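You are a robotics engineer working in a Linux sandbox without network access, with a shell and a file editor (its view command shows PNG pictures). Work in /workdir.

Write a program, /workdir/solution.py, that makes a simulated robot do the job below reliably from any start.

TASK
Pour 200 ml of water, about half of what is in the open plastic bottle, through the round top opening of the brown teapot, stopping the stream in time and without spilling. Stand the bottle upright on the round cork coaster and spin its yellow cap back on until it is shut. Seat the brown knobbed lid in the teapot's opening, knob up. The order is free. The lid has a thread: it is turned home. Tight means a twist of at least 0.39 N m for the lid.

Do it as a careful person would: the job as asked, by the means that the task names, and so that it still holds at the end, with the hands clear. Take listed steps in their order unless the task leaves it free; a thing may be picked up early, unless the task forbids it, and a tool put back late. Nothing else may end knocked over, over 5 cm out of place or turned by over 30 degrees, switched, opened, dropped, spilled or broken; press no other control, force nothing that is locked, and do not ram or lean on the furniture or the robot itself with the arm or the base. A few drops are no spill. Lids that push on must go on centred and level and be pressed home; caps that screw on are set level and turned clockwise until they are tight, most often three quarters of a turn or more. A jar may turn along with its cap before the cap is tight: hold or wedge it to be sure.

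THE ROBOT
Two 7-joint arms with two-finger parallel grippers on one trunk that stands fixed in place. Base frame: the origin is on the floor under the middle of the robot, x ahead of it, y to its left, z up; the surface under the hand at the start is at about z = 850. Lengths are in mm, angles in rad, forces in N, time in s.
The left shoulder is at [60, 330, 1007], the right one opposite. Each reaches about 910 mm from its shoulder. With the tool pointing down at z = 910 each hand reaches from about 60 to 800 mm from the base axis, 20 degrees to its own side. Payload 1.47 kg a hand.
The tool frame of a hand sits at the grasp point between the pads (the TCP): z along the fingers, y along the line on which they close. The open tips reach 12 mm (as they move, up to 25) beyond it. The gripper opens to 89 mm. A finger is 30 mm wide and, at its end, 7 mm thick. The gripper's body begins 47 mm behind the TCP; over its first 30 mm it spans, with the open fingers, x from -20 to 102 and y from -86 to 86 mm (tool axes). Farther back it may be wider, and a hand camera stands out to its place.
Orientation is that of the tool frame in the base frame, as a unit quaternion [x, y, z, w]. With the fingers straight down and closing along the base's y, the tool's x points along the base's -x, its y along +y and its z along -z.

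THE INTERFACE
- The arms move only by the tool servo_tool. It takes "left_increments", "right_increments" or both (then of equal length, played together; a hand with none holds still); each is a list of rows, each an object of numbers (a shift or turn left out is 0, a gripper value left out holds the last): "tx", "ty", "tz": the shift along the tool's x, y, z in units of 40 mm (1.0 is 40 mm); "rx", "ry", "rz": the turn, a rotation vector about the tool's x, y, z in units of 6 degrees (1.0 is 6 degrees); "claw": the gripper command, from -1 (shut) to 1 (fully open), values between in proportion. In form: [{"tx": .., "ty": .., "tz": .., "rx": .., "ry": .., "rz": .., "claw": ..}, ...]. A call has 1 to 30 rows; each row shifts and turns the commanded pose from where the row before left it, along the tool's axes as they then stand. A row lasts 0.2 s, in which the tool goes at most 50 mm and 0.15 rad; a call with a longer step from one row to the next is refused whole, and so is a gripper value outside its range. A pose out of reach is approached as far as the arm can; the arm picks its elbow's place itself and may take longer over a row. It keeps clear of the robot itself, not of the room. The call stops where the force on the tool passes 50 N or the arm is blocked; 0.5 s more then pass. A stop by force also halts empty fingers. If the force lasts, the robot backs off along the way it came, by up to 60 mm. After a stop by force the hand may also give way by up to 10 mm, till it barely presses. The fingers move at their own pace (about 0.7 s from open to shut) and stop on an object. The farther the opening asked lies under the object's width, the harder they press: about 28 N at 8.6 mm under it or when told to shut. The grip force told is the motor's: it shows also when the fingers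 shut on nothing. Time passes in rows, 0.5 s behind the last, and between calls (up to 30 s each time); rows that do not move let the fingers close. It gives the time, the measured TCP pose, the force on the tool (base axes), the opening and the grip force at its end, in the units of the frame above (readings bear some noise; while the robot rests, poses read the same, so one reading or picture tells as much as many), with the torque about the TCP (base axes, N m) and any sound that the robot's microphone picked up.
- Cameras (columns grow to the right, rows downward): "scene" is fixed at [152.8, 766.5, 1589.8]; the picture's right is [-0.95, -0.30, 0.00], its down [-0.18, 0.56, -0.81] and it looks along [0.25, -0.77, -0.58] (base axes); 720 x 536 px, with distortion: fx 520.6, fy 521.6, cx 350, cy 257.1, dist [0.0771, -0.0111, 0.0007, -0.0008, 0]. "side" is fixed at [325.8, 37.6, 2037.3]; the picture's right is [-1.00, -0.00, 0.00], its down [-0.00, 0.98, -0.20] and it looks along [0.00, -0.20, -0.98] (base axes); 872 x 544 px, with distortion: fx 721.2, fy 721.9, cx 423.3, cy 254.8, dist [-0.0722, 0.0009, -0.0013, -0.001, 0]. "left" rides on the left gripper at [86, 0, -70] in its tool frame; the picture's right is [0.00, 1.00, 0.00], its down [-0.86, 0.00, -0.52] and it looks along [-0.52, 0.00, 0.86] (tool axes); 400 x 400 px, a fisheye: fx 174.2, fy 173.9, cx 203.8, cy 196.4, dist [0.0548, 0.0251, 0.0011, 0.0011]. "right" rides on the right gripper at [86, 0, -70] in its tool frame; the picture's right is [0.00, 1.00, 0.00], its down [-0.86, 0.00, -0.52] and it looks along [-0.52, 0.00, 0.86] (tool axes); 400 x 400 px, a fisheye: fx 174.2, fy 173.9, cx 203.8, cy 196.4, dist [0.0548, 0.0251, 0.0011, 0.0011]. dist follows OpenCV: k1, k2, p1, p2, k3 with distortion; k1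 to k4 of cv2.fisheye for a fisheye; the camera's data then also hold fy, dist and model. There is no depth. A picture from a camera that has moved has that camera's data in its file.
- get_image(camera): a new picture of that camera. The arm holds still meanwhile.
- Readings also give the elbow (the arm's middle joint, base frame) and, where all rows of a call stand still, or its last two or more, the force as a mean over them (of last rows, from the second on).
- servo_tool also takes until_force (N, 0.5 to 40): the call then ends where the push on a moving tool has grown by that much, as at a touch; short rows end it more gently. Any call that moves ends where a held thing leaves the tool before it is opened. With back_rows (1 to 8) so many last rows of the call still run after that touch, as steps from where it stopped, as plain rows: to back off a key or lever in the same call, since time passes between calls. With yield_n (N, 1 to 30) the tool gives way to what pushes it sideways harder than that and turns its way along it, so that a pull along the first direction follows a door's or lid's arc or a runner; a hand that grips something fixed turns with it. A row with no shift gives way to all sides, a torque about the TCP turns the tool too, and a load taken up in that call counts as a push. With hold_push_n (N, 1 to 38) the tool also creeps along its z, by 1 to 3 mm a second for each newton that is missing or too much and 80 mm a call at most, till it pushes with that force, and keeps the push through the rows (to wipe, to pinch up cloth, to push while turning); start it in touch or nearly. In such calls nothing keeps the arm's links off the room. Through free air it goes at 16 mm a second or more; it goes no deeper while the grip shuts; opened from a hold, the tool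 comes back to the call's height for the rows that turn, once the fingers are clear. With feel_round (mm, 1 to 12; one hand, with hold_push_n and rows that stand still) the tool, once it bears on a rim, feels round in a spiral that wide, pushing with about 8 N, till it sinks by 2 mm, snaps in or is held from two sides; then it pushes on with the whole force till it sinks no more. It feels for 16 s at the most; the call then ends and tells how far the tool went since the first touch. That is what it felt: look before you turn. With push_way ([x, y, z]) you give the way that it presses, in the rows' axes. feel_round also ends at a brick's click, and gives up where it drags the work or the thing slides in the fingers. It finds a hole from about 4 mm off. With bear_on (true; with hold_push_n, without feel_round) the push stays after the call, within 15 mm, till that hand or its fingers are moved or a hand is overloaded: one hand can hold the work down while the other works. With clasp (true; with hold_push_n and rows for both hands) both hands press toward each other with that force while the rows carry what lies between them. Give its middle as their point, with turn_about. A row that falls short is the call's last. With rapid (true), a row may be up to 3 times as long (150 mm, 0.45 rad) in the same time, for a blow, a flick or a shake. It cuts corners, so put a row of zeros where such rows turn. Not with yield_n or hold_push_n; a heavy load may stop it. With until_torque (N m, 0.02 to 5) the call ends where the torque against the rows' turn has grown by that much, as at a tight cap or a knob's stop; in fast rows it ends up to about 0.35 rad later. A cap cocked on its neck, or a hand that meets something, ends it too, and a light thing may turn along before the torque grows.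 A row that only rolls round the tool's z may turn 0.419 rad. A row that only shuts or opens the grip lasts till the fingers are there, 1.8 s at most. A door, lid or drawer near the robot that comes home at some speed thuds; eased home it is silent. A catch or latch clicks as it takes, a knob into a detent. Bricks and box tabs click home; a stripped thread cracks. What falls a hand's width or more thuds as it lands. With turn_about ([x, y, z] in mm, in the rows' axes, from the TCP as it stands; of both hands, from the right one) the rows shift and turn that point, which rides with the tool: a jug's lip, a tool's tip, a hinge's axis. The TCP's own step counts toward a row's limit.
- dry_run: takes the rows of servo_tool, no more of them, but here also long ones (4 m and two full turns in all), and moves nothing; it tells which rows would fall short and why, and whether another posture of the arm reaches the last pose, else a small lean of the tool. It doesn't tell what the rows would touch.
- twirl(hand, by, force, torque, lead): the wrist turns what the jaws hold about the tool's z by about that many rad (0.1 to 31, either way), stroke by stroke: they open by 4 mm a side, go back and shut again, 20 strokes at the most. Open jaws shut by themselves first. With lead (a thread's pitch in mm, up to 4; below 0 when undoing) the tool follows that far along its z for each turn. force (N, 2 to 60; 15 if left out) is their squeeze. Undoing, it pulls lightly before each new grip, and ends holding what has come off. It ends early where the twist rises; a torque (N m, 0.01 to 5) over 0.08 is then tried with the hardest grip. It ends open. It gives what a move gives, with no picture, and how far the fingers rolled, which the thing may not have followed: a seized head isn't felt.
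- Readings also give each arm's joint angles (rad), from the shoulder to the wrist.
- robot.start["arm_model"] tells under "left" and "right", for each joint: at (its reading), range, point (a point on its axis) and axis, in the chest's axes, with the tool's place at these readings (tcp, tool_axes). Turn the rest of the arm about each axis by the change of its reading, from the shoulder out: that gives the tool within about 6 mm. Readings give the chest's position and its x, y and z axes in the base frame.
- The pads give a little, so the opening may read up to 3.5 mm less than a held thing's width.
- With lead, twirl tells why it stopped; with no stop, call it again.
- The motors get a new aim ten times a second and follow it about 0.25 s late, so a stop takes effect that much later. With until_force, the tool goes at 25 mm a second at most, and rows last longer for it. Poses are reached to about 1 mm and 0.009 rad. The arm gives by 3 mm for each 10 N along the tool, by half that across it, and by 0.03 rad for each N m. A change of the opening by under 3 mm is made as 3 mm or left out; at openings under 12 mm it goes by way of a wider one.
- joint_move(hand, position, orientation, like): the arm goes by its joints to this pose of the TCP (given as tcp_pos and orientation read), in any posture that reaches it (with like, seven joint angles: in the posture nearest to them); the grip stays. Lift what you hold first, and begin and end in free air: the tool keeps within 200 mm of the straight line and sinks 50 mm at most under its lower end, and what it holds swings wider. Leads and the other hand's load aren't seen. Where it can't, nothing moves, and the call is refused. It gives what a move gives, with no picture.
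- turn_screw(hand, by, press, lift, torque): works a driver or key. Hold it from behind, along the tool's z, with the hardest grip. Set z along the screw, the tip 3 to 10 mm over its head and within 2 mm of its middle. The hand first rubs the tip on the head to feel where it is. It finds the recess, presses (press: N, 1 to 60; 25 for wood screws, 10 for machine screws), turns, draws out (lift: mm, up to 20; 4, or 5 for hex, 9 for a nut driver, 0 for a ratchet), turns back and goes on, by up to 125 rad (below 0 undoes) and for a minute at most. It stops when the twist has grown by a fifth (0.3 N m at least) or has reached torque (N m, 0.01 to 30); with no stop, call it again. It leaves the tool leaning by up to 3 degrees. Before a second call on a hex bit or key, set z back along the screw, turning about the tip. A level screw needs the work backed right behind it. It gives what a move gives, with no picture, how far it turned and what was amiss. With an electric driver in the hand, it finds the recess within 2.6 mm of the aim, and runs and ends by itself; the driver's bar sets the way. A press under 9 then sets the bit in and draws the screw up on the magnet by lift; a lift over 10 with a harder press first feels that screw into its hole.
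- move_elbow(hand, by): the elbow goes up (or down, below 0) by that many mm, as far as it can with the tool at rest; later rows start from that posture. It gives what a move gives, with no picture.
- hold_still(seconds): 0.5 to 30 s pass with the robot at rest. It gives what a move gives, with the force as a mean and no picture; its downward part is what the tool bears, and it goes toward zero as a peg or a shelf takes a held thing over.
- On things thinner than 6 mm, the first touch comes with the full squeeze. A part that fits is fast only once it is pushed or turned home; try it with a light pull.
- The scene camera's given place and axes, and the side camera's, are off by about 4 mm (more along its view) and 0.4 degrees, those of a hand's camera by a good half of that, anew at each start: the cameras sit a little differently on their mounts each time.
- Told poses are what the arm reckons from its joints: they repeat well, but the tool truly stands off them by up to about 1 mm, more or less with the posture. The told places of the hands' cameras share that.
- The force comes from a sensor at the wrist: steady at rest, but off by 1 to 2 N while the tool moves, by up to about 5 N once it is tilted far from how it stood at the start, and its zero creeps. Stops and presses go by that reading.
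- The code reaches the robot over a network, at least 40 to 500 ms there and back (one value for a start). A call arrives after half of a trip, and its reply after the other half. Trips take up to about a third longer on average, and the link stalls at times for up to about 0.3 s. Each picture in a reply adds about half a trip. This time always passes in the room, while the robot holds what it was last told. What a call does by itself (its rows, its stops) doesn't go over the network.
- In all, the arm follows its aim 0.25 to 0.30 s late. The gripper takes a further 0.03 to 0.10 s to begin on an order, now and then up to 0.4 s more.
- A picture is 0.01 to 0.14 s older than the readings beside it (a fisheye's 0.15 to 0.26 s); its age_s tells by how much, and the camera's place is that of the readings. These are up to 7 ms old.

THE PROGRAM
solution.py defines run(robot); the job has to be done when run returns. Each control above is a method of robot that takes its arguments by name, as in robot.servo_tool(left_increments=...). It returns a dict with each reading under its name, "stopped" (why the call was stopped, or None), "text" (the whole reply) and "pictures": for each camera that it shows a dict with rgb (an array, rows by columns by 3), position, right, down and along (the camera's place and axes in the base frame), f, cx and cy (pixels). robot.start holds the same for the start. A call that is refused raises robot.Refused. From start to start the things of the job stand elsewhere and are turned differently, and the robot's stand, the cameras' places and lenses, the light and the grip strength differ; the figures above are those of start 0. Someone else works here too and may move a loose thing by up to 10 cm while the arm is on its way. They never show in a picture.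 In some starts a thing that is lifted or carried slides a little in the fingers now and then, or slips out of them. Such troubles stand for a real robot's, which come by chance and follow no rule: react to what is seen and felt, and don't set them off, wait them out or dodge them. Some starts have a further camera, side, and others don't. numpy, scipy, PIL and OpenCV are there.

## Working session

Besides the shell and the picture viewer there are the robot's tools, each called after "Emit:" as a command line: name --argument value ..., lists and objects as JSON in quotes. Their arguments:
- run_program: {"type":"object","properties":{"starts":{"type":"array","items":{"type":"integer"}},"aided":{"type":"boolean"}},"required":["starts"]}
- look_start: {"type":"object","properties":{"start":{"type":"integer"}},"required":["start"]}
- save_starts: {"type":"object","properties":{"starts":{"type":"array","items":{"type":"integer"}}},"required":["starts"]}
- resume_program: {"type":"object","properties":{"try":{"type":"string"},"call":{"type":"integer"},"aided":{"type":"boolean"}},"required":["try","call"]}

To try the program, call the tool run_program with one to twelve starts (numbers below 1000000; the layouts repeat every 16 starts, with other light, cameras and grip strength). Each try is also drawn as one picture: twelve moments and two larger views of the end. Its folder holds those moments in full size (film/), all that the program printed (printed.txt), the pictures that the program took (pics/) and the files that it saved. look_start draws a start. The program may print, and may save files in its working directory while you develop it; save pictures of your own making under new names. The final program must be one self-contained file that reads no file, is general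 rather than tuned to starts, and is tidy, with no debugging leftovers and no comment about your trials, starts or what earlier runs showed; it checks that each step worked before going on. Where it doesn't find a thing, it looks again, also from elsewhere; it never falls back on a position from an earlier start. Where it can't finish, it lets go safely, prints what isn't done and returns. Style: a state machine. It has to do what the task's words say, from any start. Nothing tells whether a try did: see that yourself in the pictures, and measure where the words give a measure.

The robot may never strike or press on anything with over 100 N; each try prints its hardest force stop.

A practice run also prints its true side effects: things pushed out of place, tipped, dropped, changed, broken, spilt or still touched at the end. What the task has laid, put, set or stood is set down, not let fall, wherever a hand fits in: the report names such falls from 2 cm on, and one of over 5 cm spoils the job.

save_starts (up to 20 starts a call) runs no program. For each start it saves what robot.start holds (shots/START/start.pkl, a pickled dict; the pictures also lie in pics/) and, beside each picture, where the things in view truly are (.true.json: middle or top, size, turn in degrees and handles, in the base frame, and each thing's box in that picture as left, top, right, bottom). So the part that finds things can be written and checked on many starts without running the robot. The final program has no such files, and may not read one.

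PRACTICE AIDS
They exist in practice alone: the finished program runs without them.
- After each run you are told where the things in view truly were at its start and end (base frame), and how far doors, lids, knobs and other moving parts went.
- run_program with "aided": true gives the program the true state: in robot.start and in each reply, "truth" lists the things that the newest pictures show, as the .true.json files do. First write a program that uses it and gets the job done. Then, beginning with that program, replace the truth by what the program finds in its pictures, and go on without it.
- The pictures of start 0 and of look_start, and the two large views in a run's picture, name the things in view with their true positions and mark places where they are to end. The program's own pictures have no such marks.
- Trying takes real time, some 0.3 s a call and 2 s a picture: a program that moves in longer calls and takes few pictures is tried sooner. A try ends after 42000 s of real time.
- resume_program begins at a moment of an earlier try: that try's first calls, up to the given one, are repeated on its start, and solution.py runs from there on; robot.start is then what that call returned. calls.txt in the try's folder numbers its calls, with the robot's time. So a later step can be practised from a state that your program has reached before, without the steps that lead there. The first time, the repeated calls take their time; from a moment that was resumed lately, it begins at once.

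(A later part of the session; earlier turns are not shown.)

Emit:
run_program --starts '[0,4,7]' --aided true

```text
start 0: the program ran to its end; ended at 184 s after 141 calls; force stops 0; side effects: none; picture: runs/013_start0/film.png
truly, at the start (base frame, mm): water bottle middle [279.0, -22.0, 956.0], turned -131.0 degrees; teapot middle [620.0, -264.0, 909.0], turned 5.0 degrees; coaster middle [376.0, 262.0, 853.0], turned -24.0 degrees; teapot lid middle [418.0, -127.0, 870.0], turned 160.0 degrees; rubber stamp middle [530.0, 50.0, 889.0], turned -80.0 degrees; ink pad middle [580.0, 200.0, 858.0], turned -90.0 degrees; lid middle [330.0, -100.0, 856.0], turned -90.0 degrees; stapled receipt bundle middle [391.0, -480.0, 865.0], turned -95.0 degrees; binder clip middle [650.0, 20.0, 858.0], turned -60.0 degrees; back blue clip middle [500.0, -551.0, 905.0], turned to 160.0 degrees (shut 0.0, open 160.0); clear plastic box middle [388.0, -547.0, 891.0], turned -92.0 degrees; front blue clip middle [276.0, -543.0, 905.0], turned to 160.0 degrees (shut 0.0, open 160.0)
truly, at the end (base frame, mm): water bottle middle [279.0, -22.0, 956.0], turned -131.0 degrees; teapot middle [620.0, -264.0, 909.0], turned 5.0 degrees; coaster middle [376.0, 262.0, 853.0], turned -24.0 degrees; teapot lid middle [418.0, -128.0, 870.0], turned 150.0 degrees; lid middle [330.0, -101.0, 856.0], turned -87.0 degrees; rubber stamp middle [530.0, 50.0, 889.0], turned -80.0 degrees; binder clip middle [650.0, 20.0, 858.0], turned -60.0 degrees; voucher card middle [668.0, -100.0, 850.0], turned -87.0 degrees; ink pad middle [580.0, 200.0, 858.0], turned -90.0 degrees; stapled receipt bundle middle [391.0, -480.0, 865.0], turned -95.0 degrees; back blue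 clip middle [500.0, -551.0, 905.0], turned to 160.0 degrees (shut 0.0, open 160.0); front blue clip middle [276.0, -543.0, 905.0], turned to 160.0 degrees (shut 0.0, open 160.0); clear plastic box middle [388.0, -547.0, 891.0], turned -92.0 degrees; pen middle [720.0, 90.0, 855.0], turned -20.0 degrees
truly, parts that move: back blue clip turns from 0 (shut) to 160 (open) degrees: 160 at the start, 160 to 160 on the way, 160 at the end; front blue clip turns from 0 (shut) to 160 (open) degrees: 160 at the start, 160 to 160 on the way, 160 at the end; printer feed button slides from 0 (shut) to 3 (open) mm: -0 at the start, -0 to -0 on the way, -0 at the end
lid:  touch 895.8 z898.6 g19.6[ 0.3 -0.1 28.6] | 13 [ 0.2  0.2 31.1] g19.2 | 17 [ 0.1 -0.4 34.9] g19.2
cap:  touch 873.9 z875.5 g31.3[ 0.3  0.1 18.5]

start 4: the program ran to its end; ended at 163 s after 135 calls; force stops 0; side effects: none; picture: runs/013_start4/film.png
truly, at the start (base frame, mm): water bottle middle [228.0, -94.0, 956.0], turned -94.0 degrees; teapot middle [509.0, -216.0, 909.0], turned 86.0 degrees; coaster middle [302.0, 409.0, 853.0], turned -156.0 degrees; teapot lid middle [361.0, -233.0, 870.0], turned -72.0 degrees; rubber stamp middle [530.0, 100.0, 889.0], turned -80.0 degrees; lid middle [330.0, -50.0, 856.0], turned -90.0 degrees; binder clip middle [650.0, 70.0, 858.0], turned -60.0 degrees; ink pad middle [580.0, 250.0, 858.0], turned -90.0 degrees; voucher card middle [668.0, -50.0, 850.0], turned -87.0 degrees
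truly, at the end (base frame, mm): water bottle middle [228.0, -94.0, 956.0], turned -94.0 degrees; teapot middle [509.0, -216.0, 909.0], turned 86.0 degrees; coaster middle [302.0, 409.0, 853.0], turned -156.0 degrees; teapot lid middle [360.0, -233.0, 870.0], turned -60.0 degrees; lid middle [330.0, -50.0, 856.0], turned -79.0 degrees; rubber stamp middle [530.0, 100.0, 889.0], turned -80.0 degrees; binder clip middle [650.0, 70.0, 858.0], turned -60.0 degrees; voucher card middle [668.0, -50.0, 850.0], turned -87.0 degrees; ink pad middle [580.0, 250.0, 858.0], turned -90.0 degrees; stapled receipt bundle middle [391.0, -430.0, 865.0], turned -95.0 degrees; front blue clip middle [276.0, -493.0, 905.0], turned to 160.0 degrees (shut 0.0, open 160.0); clear plastic box middle [388.0, -497.0, 891.0], turned -92.0 degrees; pen middle [720.0, 140.0, 855.0], turned -20.0 degrees
truly, parts that move: front blue clip turns from 0 (shut) to 160 (open) degrees: 160 at the start, 160 to 160 on the way, 160 at the end; back blue clip turns from 0 (shut) to 160 (open) degrees: 160 at the start, 160 to 160 on the way, 160 at the end; left bar cupboard door turns from 0 (shut) to 108 (open) degrees: 0 at the start, 0 to 0 on the way, 0 at the end
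lid:  touch 895.4 z898.4 g19.8[ 0.4 -0.2 28.4] | 21 [ 1.1  0.1 35.4] g19.4 | 23 [ 1.3  0.  39.1] g19.4
cap:  touch 874.0 z876.1 g31.5[-0.5  0.2 19.1] | 10 [-0.5 -0.6 17.1] g31.2

start 7: the program ran to its end; ended at 178 s after 136 calls; force stops 0; side effects: none; picture: runs/013_start7/film.png
truly, at the start (base frame, mm): water bottle middle [347.0, 101.0, 956.0], turned -60.0 degrees; teapot middle [471.0, -179.0, 909.0], turned -108.0 degrees; coaster middle [203.0, 336.0, 853.0], turned 108.0 degrees; teapot lid middle [206.0, -71.0, 870.0], turned 179.0 degrees; lid middle [280.0, -50.0, 856.0], turned -90.0 degrees; rubber stamp middle [480.0, 100.0, 889.0], turned -80.0 degrees
truly, at the end (base frame, mm): water bottle middle [347.0, 101.0, 956.0], turned -60.0 degrees; teapot middle [471.0, -179.0, 909.0], turned -108.0 degrees; coaster middle [203.0, 336.0, 853.0], turned 108.0 degrees; teapot lid middle [204.0, -71.0, 870.0], turned 165.0 degrees; lid middle [281.0, -51.0, 856.0], turned -86.0 degrees; rubber stamp middle [480.0, 100.0, 889.0], turned -80.0 degrees; binder clip middle [600.0, 70.0, 858.0], turned -60.0 degrees; voucher card middle [618.0, -50.0, 850.0], turned -87.0 degrees; ink pad middle [530.0, 250.0, 858.0], turned -90.0 degrees; stapled receipt bundle middle [341.0, -430.0, 865.0], turned -95.0 degrees; front blue clip middle [226.0, -493.0, 905.0], turned to 160.0 degrees (shut 0.0, open 160.0); clear plastic box middle [338.0, -497.0, 891.0], turned -92.0 degrees; pen middle [670.0, 140.0, 855.0], turned -20.0 degrees; back blue clip middle [450.0, -501.0, 905.0], turned to 160.0 degrees (shut 0.0, open 160.0)
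truly, parts that move: front blue clip turns from 0 (shut) to 160 (open) degrees: 160 at the start, 160 to 160 on the way, 160 at the end; back blue clip turns from 0 (shut) to 160 (open) degrees: 160 at the start, 160 to 160 on the way, 160 at the end; printer feed button slides from 0 (shut) to 3 (open) mm: -0 at the start, -0 to -0 on the way, -0 at the end
lid:  touch 895.6 z898.1 g19.5[ 0.  -0.2 28.1] | 24 [-0.1  0.1 35.2] g19.1
cap:  touch 875.4 z876.8 g31.2[ 1.   0.  19.8] | 4 [ 0.9  0.2 17.4] g30.8 | 12 [ 1.3 -0.5 14.5] g30.8
```

```bash
cd /workdir && ls -la . src dev runs && wc -l src/*.py dev/*.py
```

```text
.:
total 88
drwxr-xr-x  9 agent agent  4096 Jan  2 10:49 .
drwxr-xr-x 22 root  root   4096 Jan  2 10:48 ..
drwxr-xr-x  2 agent agent  4096 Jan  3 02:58 dev
drwxr-xr-x  2 agent agent  4096 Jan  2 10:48 pics
drwxr-xr-x 34 agent agent  4096 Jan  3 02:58 runs
drwxr-xr-x 58 agent agent  4096 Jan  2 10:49 shots
-rw-r--r--  1 agent agent 47210 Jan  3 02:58 solution.py
drwxr-xr-x  2 agent agent  4096 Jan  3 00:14 src
drwxr-xr-x  3 agent agent  4096 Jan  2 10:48 start0
-rw-r--r--  1 agent agent   842 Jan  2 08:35 survey.py
drwxr-xr-x  2 agent agent  4096 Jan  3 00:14 v

dev:
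total 152
drwxr-xr-x 2 agent agent  4096 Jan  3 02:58 .
drwxr-xr-x 9 agent agent  4096 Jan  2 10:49 ..
-rw-r--r-- 1 agent agent  1205 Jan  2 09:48 cam0.py
-rw-r--r-- 1 agent agent 19535 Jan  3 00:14 d_job_v1.py
-rw-r--r-- 1 agent agent   919 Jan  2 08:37 e1.py
-rw-r--r-- 1 agent agent  1455 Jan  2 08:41 e2.py
-rw-r--r-- 1 agent agent  2489 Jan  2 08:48 e3.py
-rw-r--r-- 1 agent agent  1942 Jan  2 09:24 e4.py
-rw-r--r-- 1 agent agent  1274 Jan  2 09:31 e5.py
-rw-r--r-- 1 agent agent  1140 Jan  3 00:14 eye_truth.py
-rw-r--r-- 1 agent agent  2031 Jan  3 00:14 fake.py
-rw-r--r-- 1 agent agent  2174 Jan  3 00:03 fitflow.py
-rw-r--r-- 1 agent agent   661 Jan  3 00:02 flowdata.py
-rw-r--r-- 1 agent agent  1058 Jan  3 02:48 inhand.py
-rw-r--r-- 1 agent agent  1944 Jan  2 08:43 kin.py
-rw-r--r-- 1 agent agent  2916 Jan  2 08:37 kit.py
-rw-r--r-- 1 agent agent  1585 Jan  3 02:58 logwrap.py
-rw-r--r-- 1 agent agent   948 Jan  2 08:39 mont.py
-rw-r--r-- 1 agent agent  4911 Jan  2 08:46 plan0.py
-rw-r--r-- 1 agent agent   745 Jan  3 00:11 show.py
-rw-r--r-- 1 agent agent  1007 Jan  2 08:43 t1.py
-rw-r--r-- 1 agent agent   814 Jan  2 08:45 t2.py
-rw-r--r-- 1 agent agent   940 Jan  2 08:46 t3.py
-rw-r--r-- 1 agent agent  1833 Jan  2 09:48 t4.py
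-rw-r--r-- 1 agent agent  1100 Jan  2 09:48 t5.py
-rw-r--r-- 1 agent agent   477 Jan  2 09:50 t6.py
-rw-r--r-- 1 agent agent  1417 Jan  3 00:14 t7.py
-rw-r--r-- 1 agent agent   964 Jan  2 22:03 t8.py
-rw-r--r-- 1 agent agent   747 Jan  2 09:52 x1.py
-rw-r--r-- 1 agent agent  2245 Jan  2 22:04 x2.py
-rw-r--r-- 1 agent agent   556 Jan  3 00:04 x3.py
-rw-r--r-- 1 agent agent   375 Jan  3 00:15 x4.py
-rw-r--r-- 1 agent agent  1685 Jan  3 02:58 x5.py

runs:
total 136
drwxr-xr-x 34 agent agent 4096 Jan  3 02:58 .
drwxr-xr-x  9 agent agent 4096 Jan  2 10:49 ..
drwxr-xr-x  2 agent agent 4096 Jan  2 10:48 002_start3
drwxr-xr-x  2 agent agent 4096 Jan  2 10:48 003_start3
drwxr-xr-x  2 agent agent 4096 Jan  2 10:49 004_start3
drwxr-xr-x  2 agent agent 4096 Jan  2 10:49 005_start14
drwxr-xr-x  2 agent agent 4096 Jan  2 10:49 005_start3
drwxr-xr-x  2 agent agent 4096 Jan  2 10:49 006_start14
drwxr-xr-x  4 agent agent 4096 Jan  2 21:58 009_start3
drwxr-xr-x  4 agent agent 4096 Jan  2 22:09 010_start1
drwxr-xr-x  4 agent agent 4096 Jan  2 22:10 010_start17
drwxr-xr-x  4 agent agent 4096 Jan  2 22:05 010_start19
drwxr-xr-x  4 agent agent 4096 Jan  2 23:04 010_start2
drwxr-xr-x  4 agent agent 4096 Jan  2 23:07 010_start3
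drwxr-xr-x  4 agent agent 4096 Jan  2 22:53 010_start4
drwxr-xr-x  4 agent agent 4096 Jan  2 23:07 010_start7
drwxr-xr-x  4 agent agent 4096 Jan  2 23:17 010_start9
drwxr-xr-x  4 agent agent 4096 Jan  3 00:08 011_start17
drwxr-xr-x  4 agent agent 4096 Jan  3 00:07 011_start2
drwxr-xr-x  4 agent agent 4096 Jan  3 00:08 011_start23
drwxr-xr-x  4 agent agent 4096 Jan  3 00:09 011_start34
drwxr-xr-x  4 agent agent 4096 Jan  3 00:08 011_start39
drwxr-xr-x  4 agent agent 4096 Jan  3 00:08 011_start7
drwxr-xr-x  4 agent agent 4096 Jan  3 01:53 012_start0
drwxr-xr-x  4 agent agent 4096 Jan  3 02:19 012_start1
drwxr-xr-x  4 agent agent 4096 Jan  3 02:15 012_start2
drwxr-xr-x  4 agent agent 4096 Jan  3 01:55 012_start4
drwxr-xr-x  4 agent agent 4096 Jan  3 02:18 012_start5
drwxr-xr-x  4 agent agent 4096 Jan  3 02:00 012_start6
drwxr-xr-x  4 agent agent 4096 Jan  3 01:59 012_start7
drwxr-xr-x  4 agent agent 4096 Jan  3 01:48 012_start8
drwxr-xr-x  4 agent agent 4096 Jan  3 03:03 013_start0
drwxr-xr-x  4 agent agent 4096 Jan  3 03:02 013_start4
drwxr-xr-x  4 agent agent 4096 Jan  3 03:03 013_start7

src:
total 56
drwxr-xr-x 2 agent agent  4096 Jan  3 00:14 .
drwxr-xr-x 9 agent agent  4096 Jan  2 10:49 ..
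-rw-r--r-- 1 agent agent 10747 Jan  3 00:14 a_arm.py
-rw-r--r-- 1 agent agent  2675 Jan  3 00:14 c_gauge.py
-rw-r--r-- 1 agent agent  5433 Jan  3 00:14 c_rig.py
-rw-r--r-- 1 agent agent 23945 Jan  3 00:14 d_job.py
   211 src/a_arm.py
    57 src/c_gauge.py
   118 src/c_rig.py
   494 src/d_job.py
    21 dev/cam0.py
   413 dev/d_job_v1.py
    19 dev/e1.py
    26 dev/e2.py
    40 dev/e3.py
    33 dev/e4.py
    30 dev/e5.py
    18 dev/eye_truth.py
    34 dev/fake.py
    37 dev/fitflow.py
    12 dev/flowdata.py
    16 dev/inhand.py
    40 dev/kin.py
    55 dev/kit.py
    27 dev/logwrap.py
    17 dev/mont.py
    80 dev/plan0.py
     6 dev/show.py
    16 dev/t1.py
    13 dev/t2.py
    14 dev/t3.py
    25 dev/t4.py
    17 dev/t5.py
     7 dev/t6.py
    22 dev/t7.py
    14 dev/t8.py
    14 dev/x1.py
    38 dev/x2.py
     8 dev/x3.py
     8 dev/x4.py
    21 dev/x5.py
  2021 total
```

```bash
cd /workdir && cat src/a_arm.py src/c_rig.py
```

```text
"""Pour 200 ml from the bottle into the teapot, seat the teapot's lid, cap the bottle on the coaster.

The right hand pours, stands the bottle down, seats the lid and steadies the bottle; the left
hand screws the cap on. Lengths are in mm, angles in rad. A pose is (x, y, z, yaw, roll) of a
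hand that is in one of two stances: pointing down, or pointing sideways along its yaw.
"""
import cv2
import numpy as np
from scipy.spatial.transform import Rotation

TABLE = 850.0
CLUTTER = TABLE + 85            # the arms stay above this, whatever lies about
HIGH = TABLE + 340              # postures are changed at this height

BOTTLE_HEIGHT, BOTTLE_RADIUS, LIP_RADIUS, RING_HEIGHT = 213.0, 32.0, 11.0, 197.5
RIM = TABLE + 119               # top of the teapot
COASTER_HEIGHT, COASTER_RADIUS = 6.0, 50.0

PITCH = np.radians(8)           # the sideways hand dips a little, which lifts its wrist
DOWN = np.diag([1.0, -1.0, -1.0])
SIDEWAYS = Rotation.from_rotvec([0, PITCH, 0]).as_matrix() @ np.array([[0, 0, 1], [0, -1, 0], [1, 0, 0.0]])
OTHER = {"left": "right", "right": "left"}


class Setback(Exception):
    """A step did not work out."""


class Moved(Setback):
    """A thing is no longer where the way to it was planned for."""

    def __init__(self, name):
        super().__init__("the %s is not where it was" % name)


def heading(yaw):
    return np.stack([np.cos(yaw), np.sin(yaw), np.zeros_like(yaw)], -1)


def pose(xy, z, yaw, roll=0.0, ahead=0.0):
    """Poses (broadcast over all arguments), moved `ahead` along their yaw."""
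    xy = np.asarray(xy, float)
    parts = xy[..., 0] + ahead * np.cos(yaw), xy[..., 1] + ahead * np.sin(yaw), z, yaw, roll
    return np.stack(np.broadcast_arrays(*parts), -1)


def orientation(poses, stance):
    return Rotation.from_euler("ZX", poses[..., 3:]).as_matrix() @ stance


def variants(*choices):
    return [grid.ravel() for grid in np.meshgrid(*choices, indexing="ij")]


def distance(a, b):
    return float(np.linalg.norm(np.subtract(a[:2], b[:2])))


# ------------------------------------------------------------------------------- arm model

# Balls (x, y, z, radius) that cover the wrist and the gripper, in the tool's frame.
HAND_BALLS = np.array(
    [[0, 0, -246, 44], [0, 0, -200, 42], [0, 0, -150, 40], [50, 0, -100, 20], [80, 0, -82, 26]]
    + [[0, side * y, z, r] for y, z, r in ((22, -110, 32), (28, -70, 24), (60, -45, 20), (45, 0, 17))
       for side in (-1, 1)], float)
LINK_RADII = np.array([60, 60, 58, 54, 54, 54, 50, 48, 50, 44, 44.0])
MAST_BALLS = np.array([[-95, 0, z, 45] for z in range(800, 1500, 60)] + [[-60, 0, 1500, 90]], float)


def least_gap(centres, radii, balls):
    """For each set of centres, the least gap to any of the balls."""
    apart = np.linalg.norm(centres[:, :, None] - balls[..., :3], axis=-1)
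    return (apart - radii[:, None] - balls[..., 3]).min(axis=(1, 2))


class Room:
    """What a moving arm keeps clear of, and what it carries (balls in the tool's frame)."""

    def __init__(self, things, other_arm, hand_floor, load):
        self.things, self.other_arm, self.hand_floor, self.load = things, other_arm, hand_floor, load


class Arm:
    """Kinematics and clearances of one arm, for many postures at once."""

    def __init__(self, start, hand):
        model = start["arm_model"][hand]
        origin, axes = np.array(start["chest position"]), np.array(start["chest axes"])
        self.at = np.array(model["at"])
        self.low, self.high = np.array(model["range"]).T
        self.point = np.array(model["point"]) @ axes + origin
        self.axis = np.array(model["axis"]) @ axes
        self.axis /= np.linalg.norm(self.axis, axis=1, keepdims=True)
        self.tcp = np.array(model["tcp"]) @ axes + origin
        self.tool = Rotation.from_matrix((np.array(model["tool_axes"]) @ axes).T).as_matrix()
        self.cross = np.cross(np.eye(3), self.axis[:, None])
        column = [[*self.point[0, :2], self.point[0, 2] - drop, 66] for drop in (20, 90, 160, 230)]
        self.stand = np.vstack([column, MAST_BALLS])

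    def forward(self, joints):
        """The tool's place and axes, and each joint's point and axis."""
        change = np.atleast_2d(joints) - self.at
        sin, versin = np.sin(change)[..., None, None], 1 - np.cos(change)[..., None, None]
        turn, shift = np.tile(np.eye(3), (len(change), 1, 1)), np.zeros((len(change), 3))
        points, axes = np.empty((2, len(change), 7, 3))
        for j, cross in enumerate(self.cross):
            points[:, j], axes[:, j] = turn @ self.point[j] + shift, turn @ self.axis[j]
            turn = turn @ (np.eye(3) + sin[:, j] * cross + versin[:, j] * (cross @ cross))
            shift = points[:, j] - turn @ self.point[j]
        return turn @ self.tcp + shift, turn @ self.tool, points, axes

    @staticmethod
    def jacobian(tcp, points, axes):
        return np.concatenate([np.cross(axes, tcp[:, None] - points) / 200, axes], axis=2)

    def solve(self, joints, places, turns, steps):
        """Move the joints as little as may be toward the poses, as the servo does."""
        for _ in range(steps):
            tcp, tool, points, axes = self.forward(joints)
            twist = Rotation.from_matrix(turns @ tool.transpose(0, 2, 1)).as_rotvec()
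            error = np.hstack([(places - tcp) / 200, twist])
            jac = self.jacobian(tcp, points, axes)
            square = jac.transpose(0, 2, 1) @ jac + 1e-3 * np.eye(6)
            step = (jac @ np.linalg.solve(square, error[..., None]))[..., 0]
            step /= np.maximum(1, 2 * np.abs(step).max(axis=1, keepdims=True))
            joints = np.clip(joints + step, self.low, self.high)
        return joints, np.linalg.norm(error, axis=1) < 0.01

    def balls(self, joints, load=None):
        """Centres and radii of balls that cover the arm, from the shoulder to what it holds."""
        tcp, tool, points, axes = self.forward(joints)
        shoulder, elbow, wrist = points[:, 1], points[:, 3], points[:, 4]
        upper = points[:, 2] - shoulder
        fore = axes[:, 4] * np.sign(np.sum(axes[:, 4] * (wrist - elbow), axis=1, keepdims=True))
        links = [shoulder + 55 * axes[:, 1], shoulder - 55 * axes[:, 1],
                 shoulder + 0.35 * upper, shoulder + 0.7 * upper,
                 elbow + 45 * axes[:, 3], elbow - 45 * axes[:, 3],
                 wrist - 255 * fore, wrist - 170 * fore, wrist - 85 * fore,
                 wrist + 38 * axes[:, 5], wrist - 38 * axes[:, 5]]
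        riding = HAND_BALLS if load is None else np.vstack([HAND_BALLS, load])
        hand = tcp[:, None] + riding[:, :3] @ tool.transpose(0, 2, 1)
        return np.hstack([np.stack(links, 1), hand]), np.concatenate([LINK_RADII, riding[:, 3]])

    def strain(self, joints, room):
        """How near each posture is to trouble: 0 with room to spare, infinite if it won't do."""
        centres, radii = self.balls(joints, room.load)
        fingers = len(LINK_RADII) + len(HAND_BALLS)
        under = centres[..., 2] - radii
        far_floor = np.where(centres[..., 0] > 740, TABLE + 135, 0)
        tcp, _, points, axes = self.forward(joints)
        jac = self.jacobian(tcp, points, axes)
        ease = np.sqrt(np.abs(np.linalg.eigvalsh(jac.transpose(0, 2, 1) @ jac)[:, 0]))

        def own_gap(these, those):
            balls = np.dstack([centres[:, those], np.tile(radii[those], (len(centres), 1))])
            return least_gap(centres[:, these], radii[these], balls[:, None])

        margins_and_comforts = (
            ((under - np.maximum(far_floor, CLUTTER))[:, 4:11].min(1), 40),
            ((under - np.maximum(far_floor, room.hand_floor))[:, 11:fingers].min(1), 15),
            (least_gap(centres[:, 4:14], radii[4:14], room.things) - 10, 60),
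            (least_gap(centres[:, 14:], radii[14:], room.things) - 3, 30),
            (least_gap(centres, radii, room.other_arm) - 10, 80),
            (least_gap(centres[:, 6:], radii[6:], self.stand) - 5, 50),
            (own_gap(slice(9, None), slice(0, 4)), 40),
            (own_gap(slice(14, None), slice(4, 8)), 40),
            (np.minimum(joints - self.low, self.high - joints).min(1) - 0.08, 0.35),
            (ease - 0.09, 0.15))
        return sum(np.where(margin < 0, np.inf, np.maximum(0, 1 - margin / comfort) ** 2)
                   for margin, comfort in margins_and_comforts)

    def follow(self, joints, route, stance, room):
        """Play variants of a route (a list of poses); the end postures and the worst strains."""
        route = np.stack(np.broadcast_arrays(np.zeros((len(joints), 5)), *route)[1:])
        joints, worst = joints.copy(), np.zeros(len(joints))
        for begin, end in zip(route, route[1:]):
            steps = max(1, int(np.ceil(np.abs((end - begin) / [45, 45, 45, 0.25, 0.25]).max())))
            for share in np.linspace(0, 1, steps + 1)[1:]:
                live = np.isfinite(worst)
                if not live.any():
                    return joints, worst
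                poses = (begin + share * (end - begin))[live]
                joints[live], there = self.solve(joints[live], poses[:, :3], orientation(poses, stance), 3)
                strain = np.where(there, self.strain(joints[live], room), np.inf)
                worst[live] = np.maximum(worst[live], strain)
        return joints, worst

    def postures(self, joints, poses, stance, room, tries=30):
        """Fit postures for each of the poses: their joints, and the pose that each is for."""
        which = np.repeat(np.arange(len(poses)), tries)
        spread = np.random.default_rng(0).uniform(-1, 1, (len(which), 7))
        seeds = spread * [2.5, 0.9, 2.5, 0.8, 2.8, 1.0, 2.7] + [0, 0, 0, 2, 0, 1.3, 0]
        seeds[::tries] = joints
        seeds[1::tries, :6] = joints[:6]
        found, there = self.solve(seeds, poses[which, :3], orientation(poses[which], stance), 35)
        fit = there & np.isfinite(self.strain(found, room))
        return found[fit], which[fit]

    def swing_strain(self, joints, goals, room):
        """The cost of going to each goal by the joints alone."""
        worst = np.zeros(len(goals))
        for share in np.linspace(0, 1, 16)[1:]:
            centres, radii = self.balls(joints + share * (goals - joints))
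            least = np.min([(centres[:, 4:, 2] - radii[4:]).min(1) - CLUTTER - 60,
                            least_gap(centres[:, 4:], radii[4:], room.things) - 20,
                            least_gap(centres, radii, room.other_arm) - 10,
                            least_gap(centres[:, 6:], radii[6:], self.stand)], axis=0)
            worst = np.maximum(worst, np.where(least < 0, np.inf, np.maximum(0, 1 - least / 60) ** 2))
        return worst + 0.06 * np.linalg.norm((goals - joints) * [1.5, 2, 1.5, 1, 1, 1, 0.4], axis=1)


# ----------------------------------------------------------------------------------- robot

class Rig:
    """The robot's controls, with its latest readings and the pose that each hand was sent to."""

    def __init__(self, robot):
        self.robot = robot
        self.now = dict(robot.start)
        self.arms = {hand: Arm(robot.start, hand) for hand in OTHER}
        self.stance = {hand: DOWN for hand in OTHER}
        self.aim = {}
        for hand in OTHER:
            camera_side = self.turn(hand)[:, 0]
            self.aim[hand] = np.append(self.place(hand), [np.arctan2(camera_side[1], camera_side[0]), 0])

    def call(self, control, **arguments):
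        reply = getattr(self.robot, control)(**arguments)
        self.now.update(reply)
        return reply

    def place(self, hand):
        return np.array(self.now[hand + "_tcp_pos"])

    def turn(self, hand):
        return Rotation.from_quat(self.now[hand + "_orientation"]).as_matrix()

    def joints(self, hand):
        return np.array(self.now[hand + "_joint angles"])

    def gap(self, hand):
        return self.now[hand + "_finger_gap"]

    def balls(self, hand):
        centres, radii = self.arms[hand].balls(self.joints(hand))
        return np.column_stack([centres[0], radii])

    def jaws(self, hand, opening):
        claw = float(np.clip(2 * opening / 89 - 1, -1, 1))
        self.call("servo_tool", **{hand + "_increments": [{"claw": claw}]})

    def weigh(self, hand, seconds):
        """The hand's mean load (N, downward) over a rest, and the middle of that time."""
        reply = self.call("hold_still", seconds=seconds)
        return -reply[hand + "_mean force"][2], reply["clock"] - seconds / 2

    def glide(self, hand, poses, **options):
        """Go through the poses, a row each. Tells why the arm stopped early, if it did."""
        poses = np.asarray(poses)
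        places = np.vstack([self.place(hand), poses[:, :3]])
        turns = np.vstack([[self.turn(hand)], orientation(poses, self.stance[hand])])
        shifts = np.einsum("nij,ni->nj", turns[:-1], np.diff(places, axis=0)) / 40
        twists = Rotation.from_matrix(turns[:-1].transpose(0, 2, 1) @ turns[1:]).as_rotvec() / np.radians(6)
        rows = [dict(zip(("tx", "ty", "tz", "rx", "ry", "rz"), row))
                for row in np.hstack([shifts, twists]).tolist()]
        for first in range(0, len(rows), 30):
            reply = self.call("servo_tool", **{hand + "_increments": rows[first:first + 30]}, **options)
            if reply["stopped"]:
                break
        self.aim[hand] = poses[-1]
        if reply["stopped"] or self.miss(hand) > 5:
            self.aim[hand] = self.nearest_pose(hand, poses)
            return reply["stopped"] or "the %s hand fell short of its aim" % hand
        return None

    def miss(self, hand):
        """How far the hand is from its aim, in mm, with 0.01 rad counted as 1 mm."""
        aim = self.aim[hand]
        twist = Rotation.from_matrix(self.turn(hand).T @ orientation(aim, self.stance[hand]))
        return max(np.linalg.norm(self.place(hand) - aim[:3]), 100 * twist.magnitude())

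    def nearest_pose(self, hand, poses):
        """Where the hand stands, with its yaw counted on the same round as the nearest of the poses."""
        near = poses[np.argmin(np.linalg.norm(poses[:, :3] - self.place(hand), axis=1))]
        yaw, _, roll = Rotation.from_matrix(self.turn(hand) @ self.stance[hand].T).as_euler("ZYX")
        return np.append(self.place(hand), [near[3] + (yaw - near[3] + np.pi) % (2 * np.pi) - np.pi, roll])

    def line(self, hand, goal, step):
        """Poses along the straight way to the goal, easing in and out."""
        way = goal - self.aim[hand]
        rows = max(np.linalg.norm(way[:3]) / step, np.linalg.norm(way[3:]) / min(0.12, step / 250))
        pace = np.ones(int(np.ceil(rows)) + 1)
        pace[[0, -1]] = 0.5
        return self.aim[hand] + np.cumsum(pace)[:, None] / pace.sum() * way

    def move(self, hand, *route, step=35):
        for goal in route:
            stopped = self.glide(hand, self.line(hand, goal, step))
            if stopped:
                raise Setback(stopped)

    def settle(self, hand, goal):
        """Move, then take out what error is left."""
        self.move(hand, goal, step=15)
        for _ in range(3):
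            if self.miss(hand) > 0.7:
                self.move(hand, goal)

    def touch_down(self, hand, lowest, force):
        """Sink till the hand bears with that force, or to the lowest height; the height reached."""
        goal = pose(self.aim[hand][:2], lowest, *self.aim[hand][3:])
        self.glide(hand, self.line(hand, goal, 1.5), until_force=force)
        return self.place(hand)[2]

    def swing(self, hand, goal, stance, like):
        """Go to a pose by the joints, in the posture given. Tells whether the arm took the order."""
        quaternion = Rotation.from_matrix(orientation(goal, stance)).as_quat()
        try:
            self.call("joint_move", hand=hand, position=goal[:3].tolist(),
                      orientation=quaternion.tolist(), like=like.tolist())
        except self.robot.Refused:
            return False
        self.stance[hand], self.aim[hand] = stance, goal
        if self.miss(hand) > 8:
            self.aim[hand] = self.nearest_pose(hand, goal[None])
            raise Setback("the %s arm did not get to its new posture" % hand)
        return True
```

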